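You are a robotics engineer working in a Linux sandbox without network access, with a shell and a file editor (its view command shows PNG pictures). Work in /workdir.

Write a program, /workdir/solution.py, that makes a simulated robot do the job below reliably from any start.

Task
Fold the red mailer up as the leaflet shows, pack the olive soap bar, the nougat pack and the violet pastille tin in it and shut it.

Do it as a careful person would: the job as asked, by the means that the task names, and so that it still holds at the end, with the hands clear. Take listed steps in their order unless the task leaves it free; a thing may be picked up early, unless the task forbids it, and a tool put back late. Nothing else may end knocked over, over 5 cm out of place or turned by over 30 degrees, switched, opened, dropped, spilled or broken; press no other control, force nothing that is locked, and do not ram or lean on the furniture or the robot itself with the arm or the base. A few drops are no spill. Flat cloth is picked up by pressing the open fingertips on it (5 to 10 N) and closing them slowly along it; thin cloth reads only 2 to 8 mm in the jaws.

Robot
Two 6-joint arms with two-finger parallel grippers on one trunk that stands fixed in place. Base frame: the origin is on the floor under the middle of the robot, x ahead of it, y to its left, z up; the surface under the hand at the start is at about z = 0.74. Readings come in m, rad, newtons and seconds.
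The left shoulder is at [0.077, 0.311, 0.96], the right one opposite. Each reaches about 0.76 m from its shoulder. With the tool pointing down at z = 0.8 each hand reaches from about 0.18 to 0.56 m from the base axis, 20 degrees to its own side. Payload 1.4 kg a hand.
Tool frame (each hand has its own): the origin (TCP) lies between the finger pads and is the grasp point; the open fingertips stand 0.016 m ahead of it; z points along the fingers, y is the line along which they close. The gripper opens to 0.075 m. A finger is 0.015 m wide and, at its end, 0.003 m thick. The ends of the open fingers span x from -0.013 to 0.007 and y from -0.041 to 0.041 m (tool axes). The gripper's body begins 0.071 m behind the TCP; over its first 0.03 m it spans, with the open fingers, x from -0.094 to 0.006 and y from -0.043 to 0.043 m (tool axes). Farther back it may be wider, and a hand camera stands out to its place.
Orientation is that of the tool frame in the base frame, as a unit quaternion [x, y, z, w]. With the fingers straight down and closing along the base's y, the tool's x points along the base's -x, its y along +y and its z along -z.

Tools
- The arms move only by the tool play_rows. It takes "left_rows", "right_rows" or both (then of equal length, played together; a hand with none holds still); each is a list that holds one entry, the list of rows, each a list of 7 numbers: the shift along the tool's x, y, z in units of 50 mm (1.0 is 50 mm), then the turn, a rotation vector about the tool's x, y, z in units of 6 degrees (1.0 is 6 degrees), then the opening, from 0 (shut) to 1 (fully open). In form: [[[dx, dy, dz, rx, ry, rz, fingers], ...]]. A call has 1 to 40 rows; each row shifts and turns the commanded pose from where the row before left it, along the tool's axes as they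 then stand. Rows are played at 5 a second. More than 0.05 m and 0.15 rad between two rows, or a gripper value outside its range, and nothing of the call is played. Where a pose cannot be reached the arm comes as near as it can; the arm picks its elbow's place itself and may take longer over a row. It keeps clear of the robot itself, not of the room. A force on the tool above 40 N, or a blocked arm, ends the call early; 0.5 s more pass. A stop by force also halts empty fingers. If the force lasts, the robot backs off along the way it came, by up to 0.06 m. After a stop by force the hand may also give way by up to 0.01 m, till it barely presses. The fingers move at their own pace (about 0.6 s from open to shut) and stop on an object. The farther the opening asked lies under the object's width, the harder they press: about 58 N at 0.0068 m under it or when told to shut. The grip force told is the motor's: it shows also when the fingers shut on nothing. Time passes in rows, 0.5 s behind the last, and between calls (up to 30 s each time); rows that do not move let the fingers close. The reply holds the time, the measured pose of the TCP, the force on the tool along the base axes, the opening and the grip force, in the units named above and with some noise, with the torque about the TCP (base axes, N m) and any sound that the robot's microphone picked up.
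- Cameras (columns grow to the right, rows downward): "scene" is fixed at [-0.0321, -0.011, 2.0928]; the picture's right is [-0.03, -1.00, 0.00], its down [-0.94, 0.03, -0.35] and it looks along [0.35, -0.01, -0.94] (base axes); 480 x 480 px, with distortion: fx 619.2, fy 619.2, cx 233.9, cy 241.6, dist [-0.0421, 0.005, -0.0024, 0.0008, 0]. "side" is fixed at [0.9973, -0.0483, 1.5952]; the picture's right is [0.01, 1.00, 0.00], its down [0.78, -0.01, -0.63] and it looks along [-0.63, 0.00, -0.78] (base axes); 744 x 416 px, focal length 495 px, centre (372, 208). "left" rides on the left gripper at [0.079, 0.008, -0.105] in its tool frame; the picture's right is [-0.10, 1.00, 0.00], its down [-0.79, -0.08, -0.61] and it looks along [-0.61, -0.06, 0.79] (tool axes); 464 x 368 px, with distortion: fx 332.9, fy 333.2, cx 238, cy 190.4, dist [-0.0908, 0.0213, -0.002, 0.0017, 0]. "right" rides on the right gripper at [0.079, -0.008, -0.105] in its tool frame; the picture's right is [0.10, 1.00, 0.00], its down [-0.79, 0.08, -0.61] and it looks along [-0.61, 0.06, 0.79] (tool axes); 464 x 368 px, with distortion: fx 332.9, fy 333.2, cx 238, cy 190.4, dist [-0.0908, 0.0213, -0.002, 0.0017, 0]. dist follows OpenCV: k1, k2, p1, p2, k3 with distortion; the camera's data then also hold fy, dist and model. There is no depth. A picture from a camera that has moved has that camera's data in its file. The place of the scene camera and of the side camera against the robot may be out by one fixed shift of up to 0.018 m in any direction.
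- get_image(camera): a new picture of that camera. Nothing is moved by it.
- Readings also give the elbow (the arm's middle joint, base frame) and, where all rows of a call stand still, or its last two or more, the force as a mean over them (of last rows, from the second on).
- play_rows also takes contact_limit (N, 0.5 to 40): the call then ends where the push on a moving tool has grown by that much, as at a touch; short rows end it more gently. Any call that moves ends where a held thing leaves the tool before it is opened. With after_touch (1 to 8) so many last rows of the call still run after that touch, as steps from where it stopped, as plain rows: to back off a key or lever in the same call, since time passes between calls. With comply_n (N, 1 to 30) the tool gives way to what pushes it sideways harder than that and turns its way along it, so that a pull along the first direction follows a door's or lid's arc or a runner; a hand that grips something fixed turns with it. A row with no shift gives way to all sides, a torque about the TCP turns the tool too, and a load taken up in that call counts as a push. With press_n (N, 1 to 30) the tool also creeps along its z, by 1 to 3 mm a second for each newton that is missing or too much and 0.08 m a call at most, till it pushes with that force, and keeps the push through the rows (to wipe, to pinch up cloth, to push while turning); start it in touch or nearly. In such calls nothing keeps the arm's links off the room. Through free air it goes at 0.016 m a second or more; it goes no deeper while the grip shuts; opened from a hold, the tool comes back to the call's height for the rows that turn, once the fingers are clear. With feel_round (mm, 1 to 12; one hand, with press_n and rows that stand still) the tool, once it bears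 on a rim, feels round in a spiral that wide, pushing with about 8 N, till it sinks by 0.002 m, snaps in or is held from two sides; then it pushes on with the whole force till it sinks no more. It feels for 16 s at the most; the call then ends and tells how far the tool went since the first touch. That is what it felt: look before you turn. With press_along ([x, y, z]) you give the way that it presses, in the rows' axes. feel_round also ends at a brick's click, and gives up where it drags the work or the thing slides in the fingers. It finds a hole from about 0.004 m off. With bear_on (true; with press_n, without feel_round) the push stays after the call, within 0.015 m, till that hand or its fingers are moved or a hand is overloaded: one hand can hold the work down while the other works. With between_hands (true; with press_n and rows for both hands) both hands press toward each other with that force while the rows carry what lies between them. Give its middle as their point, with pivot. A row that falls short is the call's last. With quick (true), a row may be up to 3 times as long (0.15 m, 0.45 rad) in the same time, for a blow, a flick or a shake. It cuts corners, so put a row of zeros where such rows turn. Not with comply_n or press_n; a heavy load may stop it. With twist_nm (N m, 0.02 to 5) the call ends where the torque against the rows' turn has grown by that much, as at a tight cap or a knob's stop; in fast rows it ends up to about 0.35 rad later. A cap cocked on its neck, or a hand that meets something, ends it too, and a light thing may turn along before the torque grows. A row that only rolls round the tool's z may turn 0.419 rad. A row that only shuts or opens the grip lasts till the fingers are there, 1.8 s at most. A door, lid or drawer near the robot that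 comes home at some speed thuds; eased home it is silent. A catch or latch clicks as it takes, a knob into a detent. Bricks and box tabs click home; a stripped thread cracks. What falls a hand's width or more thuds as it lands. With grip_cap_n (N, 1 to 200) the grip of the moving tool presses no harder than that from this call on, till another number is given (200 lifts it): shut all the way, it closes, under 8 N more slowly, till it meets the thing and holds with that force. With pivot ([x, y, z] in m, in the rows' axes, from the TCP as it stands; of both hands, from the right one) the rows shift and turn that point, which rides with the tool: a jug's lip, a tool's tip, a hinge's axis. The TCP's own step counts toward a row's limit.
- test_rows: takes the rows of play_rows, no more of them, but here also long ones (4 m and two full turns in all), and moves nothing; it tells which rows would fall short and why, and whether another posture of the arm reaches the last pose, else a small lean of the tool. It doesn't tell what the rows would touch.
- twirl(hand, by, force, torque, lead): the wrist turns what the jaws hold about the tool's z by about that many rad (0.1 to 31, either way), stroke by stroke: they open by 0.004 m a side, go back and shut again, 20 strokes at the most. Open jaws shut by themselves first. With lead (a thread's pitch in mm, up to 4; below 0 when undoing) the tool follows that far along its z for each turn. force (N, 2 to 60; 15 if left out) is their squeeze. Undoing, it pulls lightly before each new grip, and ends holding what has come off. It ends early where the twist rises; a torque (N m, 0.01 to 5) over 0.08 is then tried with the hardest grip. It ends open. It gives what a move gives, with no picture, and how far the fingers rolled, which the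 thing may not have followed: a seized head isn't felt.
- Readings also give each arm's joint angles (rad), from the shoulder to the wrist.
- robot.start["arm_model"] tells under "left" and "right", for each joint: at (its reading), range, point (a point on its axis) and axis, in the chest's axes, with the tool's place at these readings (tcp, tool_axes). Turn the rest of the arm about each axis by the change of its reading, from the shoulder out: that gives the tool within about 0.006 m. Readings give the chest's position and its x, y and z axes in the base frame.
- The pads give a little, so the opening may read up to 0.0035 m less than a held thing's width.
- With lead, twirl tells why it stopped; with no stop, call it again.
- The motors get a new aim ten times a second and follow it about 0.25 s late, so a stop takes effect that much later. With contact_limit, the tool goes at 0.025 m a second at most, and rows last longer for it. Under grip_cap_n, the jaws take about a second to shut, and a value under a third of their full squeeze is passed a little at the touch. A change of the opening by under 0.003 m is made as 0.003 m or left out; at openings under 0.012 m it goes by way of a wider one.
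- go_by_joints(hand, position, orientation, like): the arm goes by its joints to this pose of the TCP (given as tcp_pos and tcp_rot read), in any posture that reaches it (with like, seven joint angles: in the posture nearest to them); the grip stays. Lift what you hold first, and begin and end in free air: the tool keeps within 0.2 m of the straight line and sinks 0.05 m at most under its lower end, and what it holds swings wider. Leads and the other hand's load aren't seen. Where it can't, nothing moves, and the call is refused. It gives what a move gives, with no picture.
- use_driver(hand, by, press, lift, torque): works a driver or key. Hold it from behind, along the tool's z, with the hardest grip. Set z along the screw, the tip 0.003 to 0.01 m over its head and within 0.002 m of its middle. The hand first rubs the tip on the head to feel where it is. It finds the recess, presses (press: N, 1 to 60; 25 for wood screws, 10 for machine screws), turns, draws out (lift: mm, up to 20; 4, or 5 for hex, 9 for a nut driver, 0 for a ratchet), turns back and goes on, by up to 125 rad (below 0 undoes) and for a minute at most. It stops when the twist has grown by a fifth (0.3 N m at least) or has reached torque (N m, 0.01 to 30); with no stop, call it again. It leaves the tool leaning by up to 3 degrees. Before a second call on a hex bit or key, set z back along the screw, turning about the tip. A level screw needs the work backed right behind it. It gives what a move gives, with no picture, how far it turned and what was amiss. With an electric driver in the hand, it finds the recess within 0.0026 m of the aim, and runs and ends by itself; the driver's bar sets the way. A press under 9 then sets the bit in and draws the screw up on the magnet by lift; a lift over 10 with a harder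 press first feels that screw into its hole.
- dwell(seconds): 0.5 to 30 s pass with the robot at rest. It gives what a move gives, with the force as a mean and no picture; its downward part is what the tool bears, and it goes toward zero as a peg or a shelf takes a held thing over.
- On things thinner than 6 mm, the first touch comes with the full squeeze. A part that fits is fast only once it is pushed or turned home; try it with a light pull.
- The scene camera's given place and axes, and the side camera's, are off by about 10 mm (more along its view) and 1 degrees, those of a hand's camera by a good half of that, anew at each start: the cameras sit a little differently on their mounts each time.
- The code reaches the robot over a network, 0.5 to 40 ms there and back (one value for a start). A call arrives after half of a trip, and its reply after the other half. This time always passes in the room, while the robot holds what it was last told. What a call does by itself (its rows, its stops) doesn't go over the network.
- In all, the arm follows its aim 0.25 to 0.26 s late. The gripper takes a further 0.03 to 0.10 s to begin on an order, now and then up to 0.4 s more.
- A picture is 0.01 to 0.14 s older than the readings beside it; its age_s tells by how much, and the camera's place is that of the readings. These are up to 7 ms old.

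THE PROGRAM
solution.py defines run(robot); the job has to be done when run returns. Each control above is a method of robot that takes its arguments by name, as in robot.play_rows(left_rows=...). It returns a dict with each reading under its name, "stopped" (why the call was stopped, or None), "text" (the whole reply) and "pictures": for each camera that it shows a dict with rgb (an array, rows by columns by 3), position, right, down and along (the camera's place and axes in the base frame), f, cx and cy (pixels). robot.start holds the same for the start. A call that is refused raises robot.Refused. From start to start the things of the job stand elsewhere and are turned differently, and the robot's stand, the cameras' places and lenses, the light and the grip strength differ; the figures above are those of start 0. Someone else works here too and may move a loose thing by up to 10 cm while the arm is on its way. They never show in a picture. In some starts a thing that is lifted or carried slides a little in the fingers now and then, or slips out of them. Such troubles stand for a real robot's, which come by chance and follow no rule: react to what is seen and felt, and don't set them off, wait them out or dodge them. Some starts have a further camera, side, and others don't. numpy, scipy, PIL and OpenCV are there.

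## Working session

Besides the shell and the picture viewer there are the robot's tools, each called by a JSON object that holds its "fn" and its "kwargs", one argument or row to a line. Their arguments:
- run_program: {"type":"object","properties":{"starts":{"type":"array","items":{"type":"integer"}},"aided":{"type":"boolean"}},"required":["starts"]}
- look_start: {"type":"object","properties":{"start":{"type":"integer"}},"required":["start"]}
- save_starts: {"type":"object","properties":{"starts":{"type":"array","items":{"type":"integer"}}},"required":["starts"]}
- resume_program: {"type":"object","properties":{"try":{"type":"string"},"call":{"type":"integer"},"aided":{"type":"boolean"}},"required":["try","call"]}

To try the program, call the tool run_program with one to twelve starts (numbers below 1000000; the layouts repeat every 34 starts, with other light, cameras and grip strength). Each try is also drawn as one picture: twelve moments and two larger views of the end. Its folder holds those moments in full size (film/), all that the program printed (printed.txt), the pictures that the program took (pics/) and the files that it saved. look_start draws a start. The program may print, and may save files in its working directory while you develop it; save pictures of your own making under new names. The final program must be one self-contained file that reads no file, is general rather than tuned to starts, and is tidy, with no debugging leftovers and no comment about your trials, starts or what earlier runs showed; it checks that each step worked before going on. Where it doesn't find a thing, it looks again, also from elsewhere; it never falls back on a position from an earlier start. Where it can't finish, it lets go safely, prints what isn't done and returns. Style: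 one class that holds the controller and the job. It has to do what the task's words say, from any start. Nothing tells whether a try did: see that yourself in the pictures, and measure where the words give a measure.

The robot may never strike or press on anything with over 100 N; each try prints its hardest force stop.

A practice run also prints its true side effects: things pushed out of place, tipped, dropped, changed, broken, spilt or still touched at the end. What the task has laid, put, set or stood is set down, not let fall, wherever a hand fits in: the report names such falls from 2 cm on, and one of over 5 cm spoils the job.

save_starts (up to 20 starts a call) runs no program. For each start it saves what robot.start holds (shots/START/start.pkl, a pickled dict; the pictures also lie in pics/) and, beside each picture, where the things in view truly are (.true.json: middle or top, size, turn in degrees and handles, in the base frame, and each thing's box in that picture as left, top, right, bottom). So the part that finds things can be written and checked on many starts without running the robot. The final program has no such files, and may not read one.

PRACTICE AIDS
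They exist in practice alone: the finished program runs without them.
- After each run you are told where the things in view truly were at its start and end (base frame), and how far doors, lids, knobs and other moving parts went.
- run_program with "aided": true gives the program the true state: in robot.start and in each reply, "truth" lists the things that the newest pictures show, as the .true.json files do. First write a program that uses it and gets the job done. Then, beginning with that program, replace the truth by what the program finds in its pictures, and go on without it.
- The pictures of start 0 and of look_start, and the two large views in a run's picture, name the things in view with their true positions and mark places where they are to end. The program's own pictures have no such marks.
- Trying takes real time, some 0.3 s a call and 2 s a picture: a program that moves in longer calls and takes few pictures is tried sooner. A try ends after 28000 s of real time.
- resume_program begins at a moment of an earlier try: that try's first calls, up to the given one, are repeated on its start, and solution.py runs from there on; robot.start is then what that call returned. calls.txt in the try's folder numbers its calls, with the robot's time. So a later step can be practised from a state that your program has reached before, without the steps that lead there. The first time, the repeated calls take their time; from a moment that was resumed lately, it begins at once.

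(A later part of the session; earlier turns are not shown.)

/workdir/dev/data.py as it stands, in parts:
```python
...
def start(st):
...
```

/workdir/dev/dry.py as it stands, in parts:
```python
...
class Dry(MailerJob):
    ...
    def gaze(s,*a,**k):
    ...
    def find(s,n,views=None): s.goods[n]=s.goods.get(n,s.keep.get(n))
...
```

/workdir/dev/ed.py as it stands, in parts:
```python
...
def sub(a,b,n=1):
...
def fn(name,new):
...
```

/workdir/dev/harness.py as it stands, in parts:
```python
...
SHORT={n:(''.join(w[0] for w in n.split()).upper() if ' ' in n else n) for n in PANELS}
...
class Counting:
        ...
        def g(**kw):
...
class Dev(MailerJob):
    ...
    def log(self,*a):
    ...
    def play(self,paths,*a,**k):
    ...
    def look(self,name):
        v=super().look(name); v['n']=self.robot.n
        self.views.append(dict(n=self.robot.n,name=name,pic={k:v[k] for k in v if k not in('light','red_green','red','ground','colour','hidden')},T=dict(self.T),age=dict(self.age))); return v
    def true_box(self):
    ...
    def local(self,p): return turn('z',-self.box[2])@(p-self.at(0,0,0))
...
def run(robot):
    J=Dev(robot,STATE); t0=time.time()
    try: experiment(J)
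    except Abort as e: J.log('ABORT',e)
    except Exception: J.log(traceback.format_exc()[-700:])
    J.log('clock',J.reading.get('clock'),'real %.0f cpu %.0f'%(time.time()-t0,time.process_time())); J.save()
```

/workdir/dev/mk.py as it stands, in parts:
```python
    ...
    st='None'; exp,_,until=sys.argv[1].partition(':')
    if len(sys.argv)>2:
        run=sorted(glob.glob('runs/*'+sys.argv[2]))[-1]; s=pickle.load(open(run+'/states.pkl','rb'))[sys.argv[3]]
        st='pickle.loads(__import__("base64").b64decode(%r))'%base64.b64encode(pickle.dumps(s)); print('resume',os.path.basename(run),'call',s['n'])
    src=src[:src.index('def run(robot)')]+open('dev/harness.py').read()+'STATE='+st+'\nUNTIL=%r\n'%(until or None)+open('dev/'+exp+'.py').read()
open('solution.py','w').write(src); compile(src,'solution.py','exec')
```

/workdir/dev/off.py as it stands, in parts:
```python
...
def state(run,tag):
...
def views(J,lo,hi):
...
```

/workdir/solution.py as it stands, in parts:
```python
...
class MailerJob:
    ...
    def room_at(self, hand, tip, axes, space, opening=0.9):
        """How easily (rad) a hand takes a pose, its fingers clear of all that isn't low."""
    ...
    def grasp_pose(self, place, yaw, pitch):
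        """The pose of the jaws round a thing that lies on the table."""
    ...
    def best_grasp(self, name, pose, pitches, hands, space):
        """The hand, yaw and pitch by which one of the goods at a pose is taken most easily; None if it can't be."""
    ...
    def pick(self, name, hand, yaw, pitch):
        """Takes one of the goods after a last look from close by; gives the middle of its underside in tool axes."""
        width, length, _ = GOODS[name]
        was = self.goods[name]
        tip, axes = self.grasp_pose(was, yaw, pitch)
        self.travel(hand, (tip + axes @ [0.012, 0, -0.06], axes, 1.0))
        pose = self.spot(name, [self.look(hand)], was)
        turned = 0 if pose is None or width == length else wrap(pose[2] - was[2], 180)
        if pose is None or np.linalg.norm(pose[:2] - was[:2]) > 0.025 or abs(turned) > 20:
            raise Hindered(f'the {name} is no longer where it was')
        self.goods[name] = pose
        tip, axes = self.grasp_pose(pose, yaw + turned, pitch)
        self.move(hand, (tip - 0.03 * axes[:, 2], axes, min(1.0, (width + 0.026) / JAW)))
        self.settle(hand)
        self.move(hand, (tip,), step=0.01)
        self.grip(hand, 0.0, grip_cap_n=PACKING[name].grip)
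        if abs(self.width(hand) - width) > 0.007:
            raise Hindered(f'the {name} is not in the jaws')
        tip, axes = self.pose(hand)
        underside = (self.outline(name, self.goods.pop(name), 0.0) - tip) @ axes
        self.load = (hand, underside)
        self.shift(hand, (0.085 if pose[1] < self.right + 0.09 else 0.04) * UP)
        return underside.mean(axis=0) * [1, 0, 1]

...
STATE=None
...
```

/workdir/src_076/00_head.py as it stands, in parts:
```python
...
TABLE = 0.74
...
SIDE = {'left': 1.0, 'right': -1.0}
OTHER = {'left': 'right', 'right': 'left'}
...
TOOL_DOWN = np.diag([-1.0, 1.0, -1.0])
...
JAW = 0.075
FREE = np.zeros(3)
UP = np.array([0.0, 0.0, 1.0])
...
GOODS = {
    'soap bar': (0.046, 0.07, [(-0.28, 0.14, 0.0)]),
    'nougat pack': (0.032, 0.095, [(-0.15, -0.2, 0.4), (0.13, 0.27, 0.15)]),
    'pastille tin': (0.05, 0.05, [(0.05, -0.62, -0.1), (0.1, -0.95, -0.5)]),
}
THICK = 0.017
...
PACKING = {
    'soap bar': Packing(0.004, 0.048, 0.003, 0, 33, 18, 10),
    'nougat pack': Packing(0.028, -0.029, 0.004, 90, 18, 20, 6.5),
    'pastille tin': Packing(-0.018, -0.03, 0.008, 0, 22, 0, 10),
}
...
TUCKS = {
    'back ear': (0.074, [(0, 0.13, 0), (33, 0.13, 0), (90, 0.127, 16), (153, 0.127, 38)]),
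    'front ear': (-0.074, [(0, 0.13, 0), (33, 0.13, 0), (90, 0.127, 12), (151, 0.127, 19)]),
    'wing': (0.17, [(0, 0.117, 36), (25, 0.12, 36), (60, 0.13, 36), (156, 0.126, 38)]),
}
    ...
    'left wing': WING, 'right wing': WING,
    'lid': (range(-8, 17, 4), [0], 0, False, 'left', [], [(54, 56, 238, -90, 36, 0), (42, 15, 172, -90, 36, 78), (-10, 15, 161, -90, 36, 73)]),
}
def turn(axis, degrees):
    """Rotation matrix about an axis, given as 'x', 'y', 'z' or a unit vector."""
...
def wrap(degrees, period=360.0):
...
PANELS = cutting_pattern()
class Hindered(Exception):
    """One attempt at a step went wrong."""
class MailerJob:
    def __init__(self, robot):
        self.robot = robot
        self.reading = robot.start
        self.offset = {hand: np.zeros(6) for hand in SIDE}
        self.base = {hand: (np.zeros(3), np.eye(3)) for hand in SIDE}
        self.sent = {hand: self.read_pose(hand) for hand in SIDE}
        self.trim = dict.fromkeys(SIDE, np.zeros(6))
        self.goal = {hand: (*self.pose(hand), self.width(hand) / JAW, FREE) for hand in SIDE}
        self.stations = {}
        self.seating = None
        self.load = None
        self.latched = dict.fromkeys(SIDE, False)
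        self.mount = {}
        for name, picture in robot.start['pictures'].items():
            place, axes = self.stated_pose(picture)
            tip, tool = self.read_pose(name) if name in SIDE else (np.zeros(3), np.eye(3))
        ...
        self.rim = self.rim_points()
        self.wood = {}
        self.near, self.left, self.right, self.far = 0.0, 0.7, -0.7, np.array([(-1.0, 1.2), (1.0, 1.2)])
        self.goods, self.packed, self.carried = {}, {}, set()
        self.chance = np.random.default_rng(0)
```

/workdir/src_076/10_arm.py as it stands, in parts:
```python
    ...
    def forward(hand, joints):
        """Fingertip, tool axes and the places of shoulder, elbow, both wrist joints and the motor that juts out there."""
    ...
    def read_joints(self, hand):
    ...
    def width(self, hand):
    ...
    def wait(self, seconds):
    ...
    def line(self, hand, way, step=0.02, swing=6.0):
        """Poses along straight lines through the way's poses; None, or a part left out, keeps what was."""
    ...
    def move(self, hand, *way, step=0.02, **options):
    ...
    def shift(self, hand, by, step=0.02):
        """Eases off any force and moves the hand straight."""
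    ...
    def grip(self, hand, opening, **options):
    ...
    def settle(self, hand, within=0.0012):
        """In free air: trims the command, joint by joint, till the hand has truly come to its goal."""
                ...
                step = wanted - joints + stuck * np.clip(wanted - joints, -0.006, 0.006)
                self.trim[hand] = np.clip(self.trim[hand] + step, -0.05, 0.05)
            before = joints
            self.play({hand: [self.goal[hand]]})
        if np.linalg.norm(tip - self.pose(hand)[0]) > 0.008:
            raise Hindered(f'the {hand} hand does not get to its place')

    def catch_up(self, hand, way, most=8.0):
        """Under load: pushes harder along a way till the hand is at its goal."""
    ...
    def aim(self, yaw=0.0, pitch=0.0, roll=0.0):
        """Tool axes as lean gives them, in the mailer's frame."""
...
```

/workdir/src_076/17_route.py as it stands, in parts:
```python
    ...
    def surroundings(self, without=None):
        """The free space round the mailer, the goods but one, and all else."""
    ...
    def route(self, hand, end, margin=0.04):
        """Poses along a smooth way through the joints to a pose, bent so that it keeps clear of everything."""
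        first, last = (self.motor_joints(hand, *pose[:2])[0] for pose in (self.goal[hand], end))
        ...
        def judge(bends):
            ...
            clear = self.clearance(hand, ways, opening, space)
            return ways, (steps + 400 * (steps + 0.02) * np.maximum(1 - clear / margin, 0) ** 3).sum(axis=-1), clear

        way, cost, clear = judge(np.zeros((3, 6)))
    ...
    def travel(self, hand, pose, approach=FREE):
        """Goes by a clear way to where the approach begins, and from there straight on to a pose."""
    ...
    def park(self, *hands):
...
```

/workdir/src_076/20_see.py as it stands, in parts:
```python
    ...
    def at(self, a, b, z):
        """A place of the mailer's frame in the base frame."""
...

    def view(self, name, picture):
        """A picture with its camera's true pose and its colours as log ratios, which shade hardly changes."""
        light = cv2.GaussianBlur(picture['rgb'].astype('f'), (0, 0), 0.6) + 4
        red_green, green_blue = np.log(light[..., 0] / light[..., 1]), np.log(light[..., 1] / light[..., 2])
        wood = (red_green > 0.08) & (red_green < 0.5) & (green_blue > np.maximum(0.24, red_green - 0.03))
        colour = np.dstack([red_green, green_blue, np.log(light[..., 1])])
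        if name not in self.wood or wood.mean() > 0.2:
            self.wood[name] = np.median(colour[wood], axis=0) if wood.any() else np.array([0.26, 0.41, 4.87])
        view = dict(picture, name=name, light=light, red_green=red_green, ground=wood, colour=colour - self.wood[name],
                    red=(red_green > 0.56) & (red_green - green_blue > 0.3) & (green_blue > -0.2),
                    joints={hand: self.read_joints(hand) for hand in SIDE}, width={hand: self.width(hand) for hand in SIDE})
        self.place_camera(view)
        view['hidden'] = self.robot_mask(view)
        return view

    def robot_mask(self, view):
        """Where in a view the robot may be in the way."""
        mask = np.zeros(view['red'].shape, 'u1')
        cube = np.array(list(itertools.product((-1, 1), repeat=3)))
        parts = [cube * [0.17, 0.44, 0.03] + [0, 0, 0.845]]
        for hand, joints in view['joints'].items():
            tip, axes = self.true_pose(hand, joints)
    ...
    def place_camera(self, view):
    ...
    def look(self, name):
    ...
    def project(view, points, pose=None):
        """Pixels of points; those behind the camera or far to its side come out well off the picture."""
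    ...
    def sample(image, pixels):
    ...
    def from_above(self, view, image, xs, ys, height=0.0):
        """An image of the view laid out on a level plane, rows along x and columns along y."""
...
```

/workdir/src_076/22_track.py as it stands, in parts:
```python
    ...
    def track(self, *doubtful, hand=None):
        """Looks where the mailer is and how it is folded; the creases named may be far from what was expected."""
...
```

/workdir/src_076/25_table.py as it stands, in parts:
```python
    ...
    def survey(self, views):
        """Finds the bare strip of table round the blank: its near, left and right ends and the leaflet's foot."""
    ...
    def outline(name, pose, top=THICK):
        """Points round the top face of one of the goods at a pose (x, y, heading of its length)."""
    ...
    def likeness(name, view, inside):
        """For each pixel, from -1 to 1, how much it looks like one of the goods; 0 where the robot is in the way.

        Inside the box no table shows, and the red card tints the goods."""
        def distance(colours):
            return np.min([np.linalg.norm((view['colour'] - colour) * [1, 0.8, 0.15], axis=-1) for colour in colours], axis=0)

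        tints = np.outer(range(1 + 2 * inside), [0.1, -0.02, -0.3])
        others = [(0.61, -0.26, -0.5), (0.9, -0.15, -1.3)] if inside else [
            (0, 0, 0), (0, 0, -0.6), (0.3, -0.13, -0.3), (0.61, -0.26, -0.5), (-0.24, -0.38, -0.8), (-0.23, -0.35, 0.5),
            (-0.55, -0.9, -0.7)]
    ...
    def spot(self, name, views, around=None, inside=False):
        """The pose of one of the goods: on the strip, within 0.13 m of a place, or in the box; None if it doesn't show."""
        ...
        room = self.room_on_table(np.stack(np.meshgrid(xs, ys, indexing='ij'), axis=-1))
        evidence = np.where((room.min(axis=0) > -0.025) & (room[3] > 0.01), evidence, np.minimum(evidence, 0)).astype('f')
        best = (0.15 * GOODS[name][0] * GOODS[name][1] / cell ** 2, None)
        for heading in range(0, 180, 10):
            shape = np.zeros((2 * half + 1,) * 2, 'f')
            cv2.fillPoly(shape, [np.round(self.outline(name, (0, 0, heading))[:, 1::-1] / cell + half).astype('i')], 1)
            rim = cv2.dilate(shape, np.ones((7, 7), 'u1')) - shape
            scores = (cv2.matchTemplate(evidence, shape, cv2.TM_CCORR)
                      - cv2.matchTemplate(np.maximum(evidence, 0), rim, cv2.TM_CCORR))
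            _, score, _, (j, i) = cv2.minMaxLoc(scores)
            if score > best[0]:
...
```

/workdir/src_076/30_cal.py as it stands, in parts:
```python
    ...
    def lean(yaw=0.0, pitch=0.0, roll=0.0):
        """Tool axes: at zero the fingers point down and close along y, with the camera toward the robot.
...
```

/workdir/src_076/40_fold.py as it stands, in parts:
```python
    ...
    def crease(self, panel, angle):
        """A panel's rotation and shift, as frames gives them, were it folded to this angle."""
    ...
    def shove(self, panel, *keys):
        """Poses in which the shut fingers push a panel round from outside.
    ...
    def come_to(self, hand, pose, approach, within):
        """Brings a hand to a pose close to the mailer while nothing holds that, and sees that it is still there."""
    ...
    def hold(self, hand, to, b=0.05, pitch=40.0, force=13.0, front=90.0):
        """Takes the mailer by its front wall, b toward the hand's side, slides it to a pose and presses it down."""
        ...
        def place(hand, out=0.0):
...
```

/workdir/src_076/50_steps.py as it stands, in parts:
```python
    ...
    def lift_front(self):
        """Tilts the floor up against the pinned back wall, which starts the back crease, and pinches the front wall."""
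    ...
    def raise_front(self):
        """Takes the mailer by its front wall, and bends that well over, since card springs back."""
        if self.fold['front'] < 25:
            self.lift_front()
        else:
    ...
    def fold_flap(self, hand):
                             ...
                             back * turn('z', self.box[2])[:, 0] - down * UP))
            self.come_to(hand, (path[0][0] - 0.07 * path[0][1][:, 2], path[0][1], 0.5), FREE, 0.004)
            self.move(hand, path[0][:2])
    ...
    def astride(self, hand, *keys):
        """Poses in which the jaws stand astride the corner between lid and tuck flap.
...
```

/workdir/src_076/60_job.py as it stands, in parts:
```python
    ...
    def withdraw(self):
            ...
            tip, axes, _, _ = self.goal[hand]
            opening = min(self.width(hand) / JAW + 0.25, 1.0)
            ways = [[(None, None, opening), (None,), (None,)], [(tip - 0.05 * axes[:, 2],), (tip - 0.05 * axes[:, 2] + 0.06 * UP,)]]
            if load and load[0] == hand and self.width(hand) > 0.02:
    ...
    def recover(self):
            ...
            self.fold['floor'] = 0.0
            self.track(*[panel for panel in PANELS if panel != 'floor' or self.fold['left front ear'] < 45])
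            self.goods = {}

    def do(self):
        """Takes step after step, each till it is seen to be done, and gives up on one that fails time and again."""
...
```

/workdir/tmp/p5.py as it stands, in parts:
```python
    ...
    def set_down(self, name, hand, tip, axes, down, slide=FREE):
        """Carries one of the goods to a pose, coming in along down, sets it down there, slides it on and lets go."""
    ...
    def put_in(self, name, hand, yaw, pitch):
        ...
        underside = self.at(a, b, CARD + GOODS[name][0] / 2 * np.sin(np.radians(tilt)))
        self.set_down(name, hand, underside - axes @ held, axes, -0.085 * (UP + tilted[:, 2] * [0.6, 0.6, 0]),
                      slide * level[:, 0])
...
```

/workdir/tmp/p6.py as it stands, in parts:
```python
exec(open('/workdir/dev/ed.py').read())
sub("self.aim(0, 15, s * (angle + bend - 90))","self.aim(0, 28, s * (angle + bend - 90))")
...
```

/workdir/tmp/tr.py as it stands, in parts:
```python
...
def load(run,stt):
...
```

```bash
cd /workdir && cat dev/ed.py && python3 - <<'E'
exec(open('dev/ed.py').read())
fn('view','''    def view(self, name, picture):
        """A picture with its camera's true pose and its colours as log ratios, which shade hardly changes."""
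        light = cv2.GaussianBlur(picture['rgb'].astype('f'), (0, 0), 0.6) + 4
        red_green, green_blue = np.log(light[..., 0] / light[..., 1]), np.log(light[..., 1] / light[..., 2])
        wood = (red_green > 0.08) & (red_green < 0.5) & (green_blue > np.maximum(0.24, red_green - 0.03))
        colour, glaring = np.dstack([red_green, green_blue, np.log(light[..., 1])]), light[..., :2] > 250
        view = dict(picture, name=name, glaring=glaring, red_green=red_green, ground=wood,
                    red=(red_green > 0.56) & (red_green - green_blue > 0.3) & (green_blue > -0.2),
                    joints={hand: self.read_joints(hand) for hand in SIDE}, width={hand: self.width(hand) for hand in SIDE})
        self.place_camera(view)
        view['hidden'] = self.robot_mask(view)
        xs, ys = np.arange(0.25, 0.6, 0.005), np.arange(-0.3, 0.3, 0.005)
        table = np.stack([self.from_above(view, image, xs, ys) for image in
                          (*np.moveaxis(colour, -1, 0), wood & ~view['hidden'], ~glaring[..., 0])], axis=-1)
        table = table[table[..., 3] > 0.99]
        if len(table) > 300:
            unspoilt = table[table[:, 4] > 0.99] if table[:, 4].sum() > 50 else table
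            self.wood[name] = np.r_[np.median(unspoilt[:, 0]), np.median(table[:, 1:3], axis=0)]
        view['colour'] = colour - self.wood[name]
        return view
''')
sub("        self.wood = {}\n","        self.wood = dict.fromkeys(self.mount, np.array([0.26, 0.41, 4.87]))\n")
sub('''        Inside the box no table shows, and the red card tints the goods."""
        def distance(colours):
            return np.min([np.linalg.norm((view['colour'] - colour) * [1, 0.8, 0.15], axis=-1) for colour in colours], axis=0)
''','''        Inside the box no table shows, and the red card tints the goods. An overexposed channel only gives a bound."""
        def distance(colours):
            errors = (view['colour'] - np.array(colours)[:, None, None]).astype('f')
            errors[..., :2] *= ~view['glaring'] | (errors[..., :2] > 0)
            errors[..., 2] *= np.where(errors[..., 2] > 0, 0.3, 0.15)
            return np.linalg.norm(errors * [1, 0.8, 1], axis=-1).min(axis=0)
''')
sub('''        evidence = np.where((room.min(axis=0) > -0.025) & (room[3] > 0.01), evidence, np.minimum(evidence, 0)).astype('f')
        best = (0.15 * GOODS[name][0] * GOODS[name][1] / cell ** 2, None)
        for heading in range(0, 180, 10):
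            shape = np.zeros((2 * half + 1,) * 2, 'f')
            cv2.fillPoly(shape, [np.round(self.outline(name, (0, 0, heading))[:, 1::-1] / cell + half).astype('i')], 1)
            rim = cv2.dilate(shape, np.ones((7, 7), 'u1')) - shape
            scores = (cv2.matchTemplate(evidence, shape, cv2.TM_CCORR)
                      - cv2.matchTemplate(np.maximum(evidence, 0), rim, cv2.TM_CCORR))
''','''        on_table = (np.moveaxis(room, 0, -1) > [-0.012, -0.012, -0.025, 0.01]).all(axis=-1)
        evidence = np.where(on_table, evidence, np.minimum(evidence, 0)).astype('f')
        orange = np.sum([self.from_above(view, np.clip(10 * view['colour'][..., 1] - 0.8, -0.5, 1) * ~view['hidden'], xs, ys, top)
                         for view in views], axis=0).astype('f')
        best = (0.15 * GOODS[name][0] * GOODS[name][1] / cell ** 2, None)
        for heading in range(0, 180, 10):
            shape, middle = np.zeros((2, 2 * half + 1, 2 * half + 1), 'f')
            for image, share in ((shape, 1), (middle, 0.76)):
                corners = self.outline(name, (0, 0, 0)) * [share, 1, 1] @ turn('z', heading).T
                cv2.fillPoly(image, [np.round(corners[:, 1::-1] / cell + half).astype('i')], 1)
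            rim = cv2.dilate(shape, np.ones((7, 7), 'u1')) - shape
            scores = (cv2.matchTemplate(evidence, shape, cv2.TM_CCORR)
                      - cv2.matchTemplate(np.maximum(evidence, 0), rim, cv2.TM_CCORR))
            if name == 'nougat pack' and around is None:
                scores *= cv2.matchTemplate(orange, shape - middle, cv2.TM_CCORR) > 5
''')
E
grep -n "'light'" src/*.py dev/*.py | cut -c1-160; sed -i "s/('light','red_green'/('light','glaring','red_green'/" dev/harness.py; (python3 tmp/n2.py 0 2 > tmp/n2_b0.txt 2>&1 & python3 tmp/n2.py 1 2 > tmp/n2_b1.txt 2>&1; wait); cat tmp/n2_b0.txt tmp/n2_b1.txt | cut -c1-900
```

```text
import re,os
os.chdir('/workdir')
import glob
def sub(a,b,n=1):
    fs=[f for f in sorted(glob.glob('src/*.py')) if a in open(f).read()]; assert fs and (n==0 or sum(open(f).read().count(a) for f in fs)==1),('sub',len(fs),a)
    for f in fs: t=open(f).read(); open(f,'w').write(t.replace(a,b))
def fn(name,new):
    for f in sorted(glob.glob('src/*.py')):
        t=open(f).read(); m=re.search(r'^(    @staticmethod\n)?    def %s\(.*?(?=\n\n    (def |@static|# ---)|\n*\Z|\n\n\ndef run)'%name,t,re.S|re.M)
        if m: open(f,'w').write(t[:m.start()]+new.strip('\n')+t[m.end():] if new else t[:m.start()].rstrip('\n')+t[m.end():]); return
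    assert 0,name
src/30_cal.py:43:        colour = np.max([view['light'][..., 0] - view['light'][..., 2] for view in views], axis=0)
dev/harness.py:52:        self.views.append(dict(n=self.robot.n,name=name,pic={k:v[k] for k in v if k not in('light','red_green','red','ground','colour','hidden
dev/harness_old.py:43:        v=super().look(name); self.views.append(dict(n=self.robot.n,name=name,pic={k:v[k] for k in v if k not in('light','red_green','gree
dev/x20.py:34:    J.grip(h,0.,grip_cap_n=14); J.st('light',h); see(J,'','side')
[(('fix', 'noug', 'none'), 6), (('fix', 'noug', 'ok'), 42), (('fix', 'past', 'ok'), 49), (('fix', 'soap', 'miss'), 1), (('fix', 'soap', 'none'), 1), (('fix', 'soap', 'ok'), 41), (('hand', 'noug', 'miss'), 4), (('hand', 'noug', 'none'), 62), (('hand', 'noug', 'ok'), 12), (('hand', 'past', 'none'), 51), (('hand', 'past', 'ok'), 23), (('hand', 'soap', 'miss'), 1), (('hand', 'soap', 'none'), 33), (('hand', 'soap', 'ok'), 22), (('hand', 'soap', 'rough'), 1)]
074_start18:294 hand soap miss 
074_start28:263 hand noug miss 
074_start6:358 hand noug miss 
076_start13:221 fix soap miss 
076_start13:67 hand noug miss 
076_start15:283 hand noug miss 
[(('fix', 'noug', 'miss'), 5), (('fix', 'noug', 'ok'), 44), (('fix', 'past', 'ok'), 50), (('fix', 'soap', 'ok'), 44), (('hand', 'noug', 'FALSE'), 1), (('hand', 'noug', 'miss'), 2), (('hand', 'noug', 'none'), 52), (('hand', 'noug', 'ok'), 13), (('hand', 'noug', 'rough'), 1), (('hand', 'past', 'miss'), 1), (('hand', 'past', 'none'), 46), (('hand', 'past', 'ok'), 19), (('hand', 'past', 'rough'), 4), (('hand', 'soap', 'none'), 37), (('hand', 'soap', 'ok'), 19)]
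070_start18:227 hand noug miss 
074_start2:373 hand noug miss 
074_start8:429 hand noug FALSE [ 0.64  0.4  -3.21]
076_start33:31 fix noug miss 
076_start33:105 fix noug miss 
076_start33:178 fix noug miss 
076_start33:367 fix noug miss 
076_start33:426 fix noug miss 
076_start33:264 hand past miss 
```

```bash
cd /workdir && python3 - <<'E'
exec(open('dev/ed.py').read())
sub("view = dict(picture, name=name, glaring=glaring,","view = dict(picture, name=name, light=light, glaring=glaring,")
E
cat > tmp/n3.py <<'E'
exec(open('/workdir/dev/off.py').read())
t=[]
for arg in sys.argv[1:]:
    run,n,nm=arg.split(':'); name=[g for g in GOODS if g.startswith(nm)][0]
    d='runs/'+run; J=state(run,list(pickle.load(open(d+'/states.pkl','rb')))[-1]); v=views(J,int(n),int(n))[0]; T=v['T'][name]
    print(arg,v['name'],np.round(J.wood[v['name']],2),T['centre'],J.near,J.left,J.right)
    c=J.project(v,np.array(T['centre'])); k=110/(.1*v['f']/np.linalg.norm(T['centre']-v['place']))
    M=np.array([[k,0,110-k*c[0]],[0,k,110-k*c[1]]]); w=lambda im:cv2.warpAffine(im,M,(220,220))
    t.append(np.vstack([w(v['rgb'][...,::-1].copy()),w(np.dstack([(J.likeness(name,v,False)*127+128).astype('u1')]*2+[(np.clip(10*v['colour'][...,1]-.8,-1,1)*127+128).astype('u1')]))]))
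cv2.imwrite('tmp/m.png',np.hstack(t))
E
python3 tmp/n3.py 076_start33:31:n 076_start33:32:n 074_start28:263:n 074_start6:358:n 076_start13:67:n 076_start15:283:n 070_start18:227:n 076_start13:221:s
```

```text
076_start33:31:n scene [0.26 0.45 4.99] [0.442, -0.261, 0.748] 0.22800000000000015 0.352000000000001 -0.33999999999999964
076_start33:32:n side [0.33 0.55 5.07] [0.442, -0.261, 0.748] 0.22800000000000015 0.352000000000001 -0.33999999999999964
074_start28:263:n right [0.28 0.42 4.94] [0.516, -0.387, 0.748] 0.32800000000000024 0.2480000000000009 -0.4399999999999997
074_start6:358:n left [0.23 0.4  4.79] [0.536, -0.344, 0.748] 0.22800000000000015 0.29600000000000093 -0.3879999999999997
076_start13:67:n left [0.28 0.43 4.6 ] [0.473, -0.257, 0.748] 0.22800000000000015 0.348000000000001 -0.33599999999999963
076_start15:283:n left [0.33 0.47 4.97] [0.495, -0.317, 0.748] 0.23200000000000015 0.30000000000000093 -0.3879999999999997
070_start18:227:n right [0.28 0.45 5.19] [0.687, -0.244, 0.748] 0.3760000000000003 0.400000000000001 -0.2879999999999996
076_start13:221:s scene [0.3  0.46 4.94] [0.604, 0.293, 0.748] 0.22800000000000015 0.348000000000001 -0.33599999999999963
```

View /workdir/tmp/m.png

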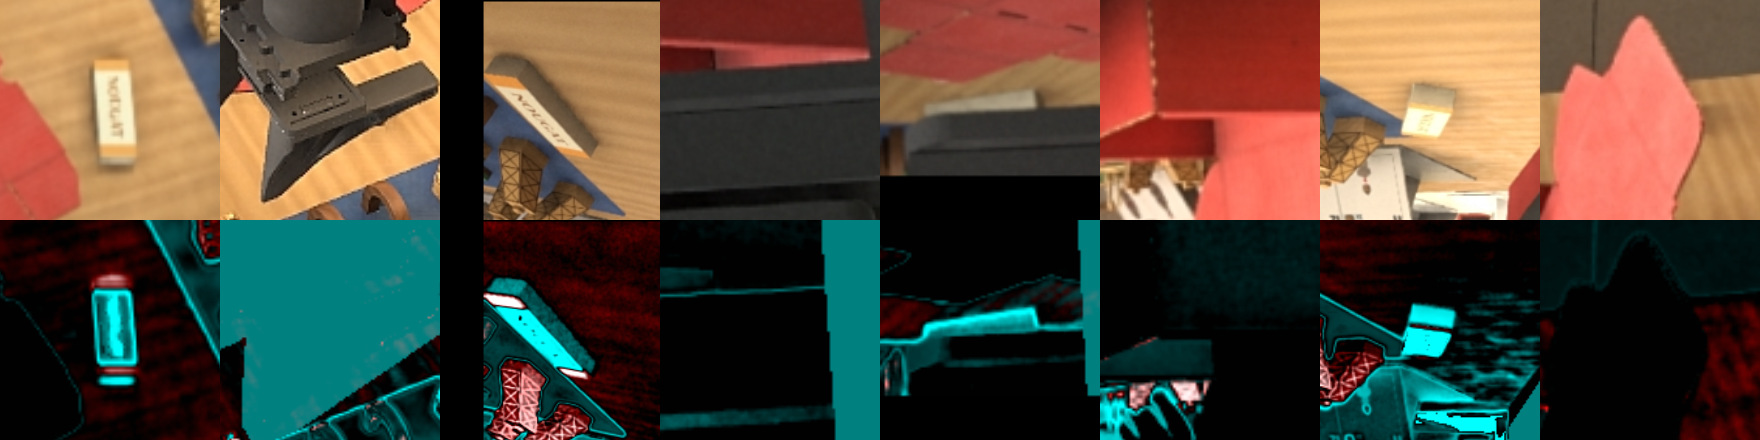

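```bash
cd /workdir && cat > tmp/n4.py <<'E'
exec(open('/workdir/dev/off.py').read())
for arg in sys.argv[1:]:
    run,n=arg.split(':'); name='nougat pack'
    d='runs/'+run; J=state(run,list(pickle.load(open(d+'/states.pkl','rb')))[-1]); v=views(J,int(n),int(n))[0]; T=v['T'][name]
    u=np.arange(-.06,.061,.006); P=np.c_[u,0*u+.008,0*u]@turn('z',T['yaw']+90).T+[*T['centre'][:2],TABLE+THICK]; px=J.project(v,P)
    for c in range(3): print(' '.join('%4.0f'%x for x in 100*J.sample(v['colour'][...,c],px)))
    print(' '.join('%4.0f'%x for x in J.sample(v['rgb'][...,0],px))); print(' '.join('%4.0f'%x for x in 100*J.sample(J.likeness(name,v,False),px)))
E
python3 tmp/n4.py 076_start33:31 076_start13:399
```

```text
   2    4    7    3   -8  -20  -21  -21  -20  -19  -21  -22  -23  -19  -19  -21  -15    2   -5  -12   -1
   3    5   14   12   -7  -25  -26  -26  -26  -24  -26  -26  -27  -24  -24  -26  -18    9   -4  -20   -3
   2   -4   -4   22   34   48   48   48   46   40   47   49   50   40   38   44   44   22   24   11  -24
 195  187  188  243  243  251  252  250  247  231  246  248  250  227  224  238  253  239  231  189  142
-100  -97    3  -31   -3   36   18   15   34   35   34  -10    2   48   42   -2   85  -53  -53   94  -93
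   4    4    8   12    5  -22  -22  -22  -22  -22  -22  -22  -22  -21  -20  -18  -17   14    9   -2   -1
  -0   -2   10   29   19  -23  -25  -25  -24  -25  -24  -25  -24  -24  -24  -24  -21   30   15   -7   -4
 -17  -29  -33   18   23   53   53   53   53   53   53   53   52   52   51   49   48   14   19  -13   -5
 162  142  141  255  245  255  255  255  255  255  255  254  255  255  255  254  255  247  246  150  175
   0    0    0    0    0    0    0    0    0    0    0    0    0    0    0    0    0    0    0    0    0
```

```bash
cd /workdir && python3 - <<'E'
exec(open('dev/ed.py').read())
sub("[(-0.15, -0.2, 0.4), (0.13, 0.27, 0.15)]","[(-0.17, -0.22, 0.42), (0.12, 0.25, 0.15)]")
sub("(-0.23, -0.35, 0.5),","(-0.26, -0.42, 0.55),")
sub("np.clip(10 * view['colour'][..., 1] - 0.8, -0.5, 1)","np.clip(10 * view['colour'][..., 1] - 0.35, -0.35, 1)")
E
(python3 tmp/n2.py 0 2 > tmp/n2_b0.txt 2>&1 & python3 tmp/n2.py 1 2 > tmp/n2_b1.txt 2>&1; wait); cat tmp/n2_b0.txt tmp/n2_b1.txt | cut -c1-900; cat > tmp/n5.py <<'E'
exec(open('/workdir/dev/off.py').read())
NM={'soap bar':'olive soap bar','nougat pack':'nougat pack','pastille tin':'violet pastille tin'}
for st in range(34):
    J,V,T=start(st); V=[J.view(n,J.robot.start['pictures'][n]) for n in J.fixed]; J.survey(V); out=[]
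    for name in GOODS:
        t=T.get(NM[name])
        for vs in [V]+([[v] for v in V] if len(V)>1 else []):
            p=J.spot(name,vs); tag=''.join(v['name'][1] for v in vs)
            if p is None: out+=['%s/%s:none'%(name[0],tag)]*(vs is V)
            elif t and np.linalg.norm(p[:2]-t['centre'][:2])>.015: out.append('%s/%s:FALSE%s'%(name[0],tag,np.round(p,2)))
    print(st,'%.0f %.0f %.0f'%(J.near*1e3,J.left*1e3,J.right*1e3),*out,end=' | ')
E
python3 tmp/n5.py
```

```text
[(('fix', 'noug', 'none'), 6), (('fix', 'noug', 'ok'), 42), (('fix', 'past', 'ok'), 49), (('fix', 'soap', 'miss'), 1), (('fix', 'soap', 'none'), 1), (('fix', 'soap', 'ok'), 41), (('hand', 'noug', 'FALSE'), 4), (('hand', 'noug', 'miss'), 4), (('hand', 'noug', 'none'), 58), (('hand', 'noug', 'ok'), 12), (('hand', 'past', 'none'), 51), (('hand', 'past', 'ok'), 23), (('hand', 'soap', 'miss'), 1), (('hand', 'soap', 'none'), 33), (('hand', 'soap', 'ok'), 22), (('hand', 'soap', 'rough'), 1)]
070_start2:40 hand noug FALSE [ 0.18 -0.54 32.46]
074_start14:40 hand noug FALSE [  0.47   0.28 -12.12]
074_start14:58 hand noug FALSE [  0.45   0.29 180.66]
074_start18:40 hand noug FALSE [ 0.89  0.22 88.27]
074_start18:294 hand soap miss 
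074_start28:263 hand noug miss 
074_start6:358 hand noug miss 
076_start13:221 fix soap miss 
076_start13:67 hand noug miss 
076_start15:283 hand noug miss 
[(('fix', 'noug', 'ok'), 49), (('fix', 'past', 'ok'), 50), (('fix', 'soap', 'ok'), 44), (('hand', 'noug', 'FALSE'), 2), (('hand', 'noug', 'miss'), 2), (('hand', 'noug', 'none'), 49), (('hand', 'noug', 'ok'), 14), (('hand', 'noug', 'rough'), 2), (('hand', 'past', 'miss'), 1), (('hand', 'past', 'none'), 46), (('hand', 'past', 'ok'), 19), (('hand', 'past', 'rough'), 4), (('hand', 'soap', 'none'), 37), (('hand', 'soap', 'ok'), 19)]
070_start18:227 hand noug miss 
074_start2:40 hand noug FALSE [ 0.16 -0.57 16.99]
074_start2:373 hand noug miss 
074_start8:429 hand noug FALSE [ 0.52  0.37 -1.05]
076_start33:264 hand past miss 
0 228 300 -392 | 1 228 412 -288 n/ci:none p/ci:none | 2 180 248 -440 | 3 280 252 -440 | 4 280 400 -292 | 5 232 408 -288 | 6 232 300 -388 | 7 232 348 -340 n/ci:none | 8 280 348 -340 | 9 332 404 -292 p/ci:none | 10 180 348 -340 | 11 284 300 -388 | 12 232 252 -436 | 13 232 356 -336 | 14 280 252 -440 | 15 232 300 -388 | 16 232 348 -340 n/ci:none p/ci:none | 17 280 360 -340 | 18 368 412 -288 | 19 180 248 -440 | 20 232 352 -340 | 21 180 248 -440 | 22 280 300 -388 n/ci:FALSE[  0.41  -0.35 168.93] n/i:FALSE[  0.41  -0.35 168.93] | 23 280 408 -288 | 24 188 252 -440 n/ci:none | 25 232 300 -392 s/ci:none | 26 232 252 -440 s/ci:none | 27 332 300 -388 | 28 332 248 -440 | 29 180 248 -440 | 30 280 252 -440 n/ci:none | 31 180 348 -340 s/ci:none | 32 332 204 -492 p/ci:none | 33 232 352 -340 n/ci:none | 
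```

```bash
cd /workdir && python3 - <<'E'
exec(open('dev/ed.py').read())
# decoys
sub("        self.goods, self.packed, self.carried = {}, {}, set()\n","        self.goods, self.packed, self.carried, self.decoys = {}, {}, set(), collections.defaultdict(list)\n")
sub('''                scores *= cv2.matchTemplate(orange, shape - middle, cv2.TM_CCORR) > 5
''','''                scores *= cv2.matchTemplate(orange, shape - middle, cv2.TM_CCORR) > 5
            for x, y, _ in self.decoys[name] * (around is None):
                scores *= np.hypot(xs[half:-half, None] - x, ys[half:-half] - y) > 0.03
''')
fn('find','''    def find(self, name):
        """Finds one of the goods with the fixed cameras, else with the hands' cameras from place after place."""
        self.goods.pop(name, None)
        views, pose = [self.look(camera) for camera in self.fixed], None
        for some in [views] + [[view] for view in views]:
            pose = self.spot(name, some) if pose is None else pose
        for (hand, s), (x, y) in itertools.product(SIDE.items(), [(0.2, 0.1), (0.38, 0.1), (0.25, 0.3)]):
            if pose is None:
                point = np.array([self.near + x, (self.left if s > 0 else self.right) - s * y, TABLE])
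                self.park(OTHER[hand])
                view = self.gaze(hand, point, [0.33], s * np.array([-90, -60, -30, 0, 30]))
                pose = view and self.spot(name, [view])
        if pose is None:
            self.decoys[name].clear()
            raise Hindered(f'the {name} is nowhere to be seen')
        self.goods[name] = pose
''')
sub('''        if pose is None or np.linalg.norm(pose[:2] - was[:2]) > 0.025 or abs(turned) > 20:
            raise Hindered(f'the {name} is no longer where it was')
''','''        self.decoys[name] = self.decoys[name] + [was] if pose is None else []
        if pose is None or np.linalg.norm(pose[:2] - was[:2]) > 0.025 or abs(turned) > 20:
            raise Hindered(f'the {name} is no longer where it was')
''')
sub('''        self.move(hand, (tip,), step=0.01)
        self.grip(hand, 0.0, grip_cap_n=PACKING[name].grip)
''','''        self.move(hand, (tip,), (None, None, None, -3 * UP), (None,), (None, None, None, -UP), step=0.01)
        self.grip(hand, 0.0, grip_cap_n=PACKING[name].grip)
''')
sub("""        if self.fold['front'] < 25:
            self.lift_front()""","""        if self.fold['front'] < 25:
            self.lift_front()""")
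# trim
sub("                self.trim[hand] = np.clip(self.trim[hand] + step, -0.05, 0.05)\n","                self.trim[hand] = (self.trim[hand] + step) / max(np.abs(self.trim[hand] + step).max() / 0.05, 1)\n")
# low route
sub('''            return ways, (steps + 400 * (steps + 0.02) * np.maximum(1 - clear / margin, 0) ** 3).sum(axis=-1), clear
''','''            high = np.maximum(self.forward(hand, ways)[0][..., 2] - TABLE - 0.11, 0) * bool(self.load)
            return ways, (steps + 400 * (steps + 0.02) * np.maximum(1 - clear / margin, 0) ** 3 + 4 * high).sum(axis=-1), clear
''')
sub('''        """Poses along a smooth way through the joints to a pose, bent so that it keeps clear of everything."""''','''        """Poses along a smooth way through the joints to a pose, bent so that it keeps clear, and a load low."""''')
E
grep -n "self.find(" src/*.py; cat src/30_cal.py | sed -n 95,149p
cat > tmp/r1.py <<'E'
exec(open('/workdir/dev/off.py').read())
J=state('076_start15','15'); name='pastille tin'; J.decoys=collections.defaultdict(list)
for pose in ([.601,.228,0],[.6,.1,0],[.5,.27,0],[.3,.26,0],[.55,-.25,0]):
  for seed in (0,1):
    J.chance=np.random.default_rng(seed); J.goods[name]=np.array(pose); J.load=None
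    g=J.best_grasp(name,J.goods[name],[22],SIDE,J.surroundings(name))
    if not g: print('nograsp'); continue
    hand,yaw,pitch=g; tip,axes=J.grasp_pose(pose,yaw,pitch); J.load=(hand,(J.outline(name,J.goods.pop(name),0.)-tip)@axes)
    J.goal[hand]=(tip+.04*UP,axes,0.,FREE); ax=J.aim(0,22); end=J.at(-.018,-.03,.1)
    P=J.route(hand,(end,ax,0.)); print(pose,hand,len(P),'zmax %.3f'%(max(p[0][2] for p in P)-TABLE))
E
python3 tmp/r1.py
```

```text
src/45_goods.py:126:        self.find(name)
src/45_goods.py:170:        self.find(name)
src/45_goods.py:180:        self.find(name)
src/45_goods.py:225:            self.find(name)
src/60_job.py:55:                return f'finding the {name}', lambda: self.find(name)
    def shot(self, view, rough):
        """A hand's view of the blank with the camera's pose against it, or None where too little of it shows."""
        if rough:
            seen, _ = self.find_blank([view])
            if abs(wrap(seen[2] - self.box[2])) < 15:
                back = turn('z', self.box[2] - seen[2])
                view['place'] = self.at(0, 0, 0) + back @ (view['place'] - [seen[0], seen[1], TABLE])
                view['axes'] = back @ view['axes']
        information = self.fit_camera(view, (30, 20, 12, 6, 3, 3), (0.015, 0.06))
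        if view['matched'] < 60 or view['missed'] > 0.25 * view['matched']:
            return None
        heading = turn('z', self.box[2])
        both = np.kron(np.eye(2), heading)
        spread = both.T @ np.linalg.inv(information + np.eye(6)) @ both + np.diag([0.0007] * 3 + [0.002] * 3) ** 2
        return (view, (heading.T @ (view['place'] - self.at(0, 0, 0)), heading.T @ view['axes']),
                np.linalg.cholesky(np.linalg.inv(spread)).T)

    def calibrate(self):
        """Finds the blank, and on its known outline the true pose of both arms and of every camera."""
        stated = dict(self.mount)
        self.park(*SIDE)
        fixed = [self.look(name) for name in self.fixed]
        self.box, _ = self.find_blank(fixed)
        shots, tips, close = [], [], []
        for hand in SIDE:
            views = []
            for pose in self.viewpoints(hand, 6):
                self.travel(hand, pose)
                views.append(self.look(hand))
                shot = self.shot(views[-1], rough=not any(done[0]['name'] == hand for done in shots))
                if shot:
                    shots.append(shot)
                    self.solve_calibration(shots, stated, tips)
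            tips += [(views[0], *tip) for tip in self.fingertips(views)]
            close += views
            self.park(hand)
        while True:
            if any(sum(shot[0]['name'] == hand for shot in shots) < 3 for hand in SIDE):
                self.mount = stated
                raise Hindered('the cameras do not agree on the blank')
            misfits = self.solve_calibration(shots, stated, tips)
            if misfits.max() < 3:
                break
            del shots[misfits.argmax()]
        for view in fixed:
            self.fit_camera(view, (20, 12, 6, 3, 3), (0.012, 0.015))
            self.mount[view['name']] = (view['place'], view['axes'])
        for view in close:
            self.place_camera(view)
        for view in fixed + close:
            view['hidden'] = self.robot_mask(view)
        self.survey(fixed + close)
        space = self.free_space(self.clutter())
        self.stations = {name: self.plan_station(name, space) for name in STATIONS}

[0.601, 0.228, 0] left 22 zmax 0.277
[0.601, 0.228, 0] left 19 zmax 0.258
[0.6, 0.1, 0] left 24 zmax 0.256
[0.6, 0.1, 0] left 26 zmax 0.267
[0.5, 0.27, 0] left 20 zmax 0.164
[0.5, 0.27, 0] left 19 zmax 0.149
[0.3, 0.26, 0] left 16 zmax 0.122
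[0.3, 0.26, 0] left 21 zmax 0.128
[0.55, -0.25, 0] right 25 zmax 0.141
[0.55, -0.25, 0] right 18 zmax 0.222
```

```bash
cd /workdir && cat > tmp/r1.py <<'E'
exec(open('/workdir/dev/off.py').read())
J=state('076_start15','15'); J.decoys=collections.defaultdict(list); G=dict(J.goods)
for name in GOODS:
 for pose in ([.601,.228,0],[.6,.1,0],[.5,.27,0],[.55,-.25,0],[.4,-.3,20]):
    J.goods={name:np.array(pose)}; J.load=None
    for h in SIDE: J.goal[h]=(np.array([.25,.44*SIDE[h],.97]),TOOL_DOWN,1.,FREE); J.sent[h]=J.goal[h][:2]
    a, b, slide, heading, pitch, tilt, _ = PACKING[name]
    g=J.best_grasp(name,J.goods[name],[pitch],SIDE,J.surroundings(name))
    if not g: print('nograsp'); continue
    hand,yaw,pitch=g; tip,axes=J.grasp_pose(pose,yaw,pitch); J.load=(hand,(J.outline(name,J.goods.pop(name),0.)-tip)@axes)
    level = turn('z', J.box[2]); tilted = level @ (turn('y', -tilt) if heading else turn('x', tilt * np.sign(b))); ax = tilted @ J.lean(-SIDE[hand] * heading, pitch)
    end=J.at(a,b,0.01)+0.085 * (UP + tilted[:, 2] * [0.6, 0.6, 0])+.01*UP; out=[]
    for via in (None,(-.07,.19),(-.06,.17),(-.04,.2)):
        J.goal[hand]=(tip+.04*UP,axes,0.,FREE); P=[]
        try:
            if via:
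                w=J.at(via[0],via[1]*SIDE[hand],.1); r=J.room_at(hand,w,ax,J.surroundings()); P=J.route(hand,(w,ax,0.)); J.goal[hand]=P[-1]
            P+=J.route(hand,(end,ax,0.)); out.append('%d z%.2f'%(len(P),max(p[0][2] for p in P)-TABLE)+(' r%.2f'%r if via else ''))
        except Hindered: out.append('X')
    print(name[:4],pose,hand,out)
E
python3 tmp/r1.py
```

```text
soap [0.601, 0.228, 0] left ['22 z0.29', '28 z0.18 r0.05', '24 z0.16 r0.13', '27 z0.15 r0.32']
nograsp
soap [0.5, 0.27, 0] left ['25 z0.13', '25 z0.17 r0.05', '27 z0.15 r0.13', '21 z0.13 r0.32']
soap [0.55, -0.25, 0] right ['24 z0.17', '25 z0.14 r0.01', '30 z0.18 r0.01', '25 z0.14 r0.05']
soap [0.4, -0.3, 20] right ['20 z0.16', '26 z0.15 r0.01', '32 z0.20 r0.01', '25 z0.15 r0.05']
noug [0.601, 0.228, 0] left ['27 z0.33', '31 z0.12 r0.42', '29 z0.11 r0.47', '33 z0.12 r0.50']
nograsp
noug [0.5, 0.27, 0] left ['22 z0.24', '26 z0.12 r0.42', '25 z0.11 r0.47', '26 z0.11 r0.50']
noug [0.55, -0.25, 0] right ['27 z0.23', '26 z0.11 r0.40', '27 z0.12 r0.46', '30 z0.12 r0.47']
noug [0.4, -0.3, 20] right ['21 z0.13', '22 z0.12 r0.40', '22 z0.12 r0.46', '22 z0.12 r0.47']
past [0.601, 0.228, 0] left ['25 z0.32', '25 z0.15 r0.48', '25 z0.11 r0.53', '18 z0.12 r0.67']
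past [0.6, 0.1, 0] left ['21 z0.27', '27 z0.13 r0.48', '23 z0.12 r0.53', '29 z0.11 r0.67']
past [0.5, 0.27, 0] left ['16 z0.16', '18 z0.13 r0.48', '20 z0.16 r0.53', '19 z0.12 r0.67']
past [0.55, -0.25, 0] right ['18 z0.30', '29 z0.13 r0.40', '20 z0.12 r0.40', '27 z0.15 r0.48']
past [0.4, -0.3, 20] right ['18 z0.12', '18 z0.13 r0.40', '18 z0.12 r0.40', '15 z0.12 r0.48']
```

```bash
cd /workdir && python3 - <<'E'
exec(open('dev/ed.py').read())
sub('''        self.set_down(name, hand, underside - axes @ held, axes, -0.085''','''        beside = self.at(-0.04, 0.2 * SIDE[hand], 0.1)
        if self.room_at(hand, beside, axes, self.surroundings()) > 0.04:
            self.travel(hand, (beside, axes, 0.0))
        self.set_down(name, hand, underside - axes @ held, axes, -0.085''')
sub("            opening = min(self.width(hand) / JAW + 0.25, 1.0)\n","            opening = min(self.width(hand) / JAW + 0.25, 1.0) if load or self.width(hand) < 0.02 else 1.0\n")
sub('''            self.track(*[panel for panel in PANELS if panel != 'floor' or self.fold['left front ear'] < 45])
            self.goods = {}
''','''            self.goods = {}
            self.track(*[panel for panel in PANELS if panel != 'floor' or self.fold['left front ear'] < 45])
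''')
sub("self.come_to(hand, (path[0][0] - 0.07 * path[0][1][:, 2], path[0][1], 0.5), FREE, 0.004)","self.come_to(hand, (path[0][0] - 0.06 * path[0][1][:, 2], path[0][1], 0.6), FREE, 0.008)")
sub("'lid': (range(-8, 17, 4), [0], 0, False,","'lid': (range(-8, 17, 4), [0], 0.06, False,")
sub("        if np.linalg.norm(tip - self.pose(hand)[0]) > 0.008:\n","        if np.linalg.norm(tip - self.pose(hand)[0]) > within + 0.007:\n")
E
python3 - <<'E'
import re
t=open('/workdir/dev/mk.py').read()
t=t.replace('''    if len(sys.argv)>2:
        run=sorted(glob.glob('runs/*'+sys.argv[2]))[-1]; s=pickle.load(open(run+'/states.pkl','rb'))[sys.argv[3]]
        st='pickle.loads(__import__("base64").b64decode(%r))'%base64.b64encode(pickle.dumps(s)); print('resume',os.path.basename(run),'call',s['n'])
''','''    S=[]
    for r,tag in zip(sys.argv[2::2],sys.argv[3::2]):
        run=sorted(glob.glob('runs/*'+r))[-1]; s=pickle.load(open(run+'/states.pkl','rb'))[tag]
        s['clock']=[float(l.split()[1]) for l in open(run+'/calls.txt') if l.split()[0]==str(s['n'])][0]; S.append(s); print('resume',os.path.basename(run),'call',s['n'],s['clock'])
    if S: st='pickle.loads(__import__("base64").b64decode(%r))'%base64.b64encode(pickle.dumps(S))
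''')
open('/workdir/dev/mk.py','w').write(t)
t=open('/workdir/dev/harness.py').read()
t=t.replace("J=Dev(robot,STATE);","J=Dev(robot,STATE and min(STATE,key=lambda s:abs(s['clock']-robot.start.get('clock',s['clock']))));")
open('/workdir/dev/harness.py','w').write(t)
E
cat > dev/v1.py <<'E'
def tru(J,tag):
    n=J.robot.n
    for c in J.fixed: J.look(c)
    m=J.T['red mailer']; J.log(tag,'M',np.round(J.local(np.array(m['centre']))*1e3)[:2],'%.0f'%wrap(m['yaw']+90-J.box[2]),'t%g'%m['tilt'],*['%s=%.0f'%(SHORT[k],J.T[k]['now']) for k in ('back','lid','flap','left wing','right wing') if J.age.get(k,0)>n])
def wing(J,side):
    J.hold(OTHER[side], J.stations[f'{side} wing'])
    s, panel = SIDE[side], f'{side} wing'
    a, keys = TUCKS['wing']
    keys = [(angle, a, s * b, s * yaw, 0, -62 * s) for angle, b, yaw in keys]
    path, across, home = J.shove(panel, *keys), *(J.crease(panel, angle)[0][:, 2] for angle in (10, keys[-1][0]))
    pre = [(path[0][0] - gap * across, *path[0][1:]) for gap in (0.022, 0.017, 0.012, 0.008, 0.004)]
    J.travel(side, pre[0], 0.04 * path[0][1][:, 2]); J.settle(side, 0.003); J.play({side:pre})
    for i in range(0,len(path),4):
        J.play({side:path[i:i+4]}); J.st('>',side); tru(J,'k%d'%i)
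    J.play({side:[(*path[-1],2*home)]}); J.catch_up(side,home,5); J.st('>',side); tru(J,'home')
    J.wait(2)
    J.play({side: J.shove(panel, keys[-1], (80, *keys[-1][1:]))}); J.shift(side, -0.09 * J.goal[side][1][:, 2]); tru(J,'off')
    J.fold[panel]=23
    J.travel(side, pre[0], 0.04 * path[0][1][:, 2]); J.settle(side, 0.003); J.play({side:pre})
    for i in range(0,len(path),8):
        J.play({side:path[i:i+8]}); J.st('>',side); tru(J,'k%d'%i)
    for f in (2,3.5,5):
        J.play({side:[(*path[-1],f*home)]}); J.st('>',side); tru(J,'home%g'%f)
    J.wait(12); tru(J,'held')
    J.play({side: J.shove(panel, keys[-1], (80, *keys[-1][1:]))}); J.shift(side, -0.09 * J.goal[side][1][:, 2]); tru(J,'off')
    J.wait(20); tru(J,'later')
def lid(J):
    hand='left'; lid=J.fold['lid']
    keys = [(lid + 2, J.fold['flap'], 0.046, 0, 0), (lid + 5, max(95, J.fold['flap']), 0.046, 2.5, 0),
            (lid + 3, 112, 0.042, 2.5, 0), (lid + 2, 124, 0.036, 2.5, 0), (lid + 6, 124, 0.036, 3, 2.5),(20, 123, 0.036, 2.5, 3.5), (40, 122, 0.035, 2, 3.5), (52, 121, 0.034, 2, 3.5)]
    tip, axes, opening, _ = J.astride(hand, keys[0])[0]
    J.come_to(hand, (tip - 0.012 * axes[:, 2], axes, opening), -0.01 * UP, 0.002)
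    J.play({hand: J.line(hand, [(tip,)], 0.008) + J.astride(hand, *keys)}); J.st('>',hand); tru(J,'52')
    goal=J.goal[hand]; z0=J.pose(hand)[0][2]
    for f in range(6,25,3):
        J.move(hand,(J.astride(hand,(45,121,.034,0,0))[0][0],None,None,-f*UP)); J.st('>',hand); tru(J,'f%d'%f)
        if J.pose(hand)[0][2]<z0-.02: break
def experiment(J):
    if J.fold['flap']>50: lid(J)
    else: wing(J,'left')
E
python3 dev/mk.py v1 076_start4 18 076_start4 23
```

```text
resume 076_start4 call 416 818.4
resume 076_start4 call 541 1128.8
```

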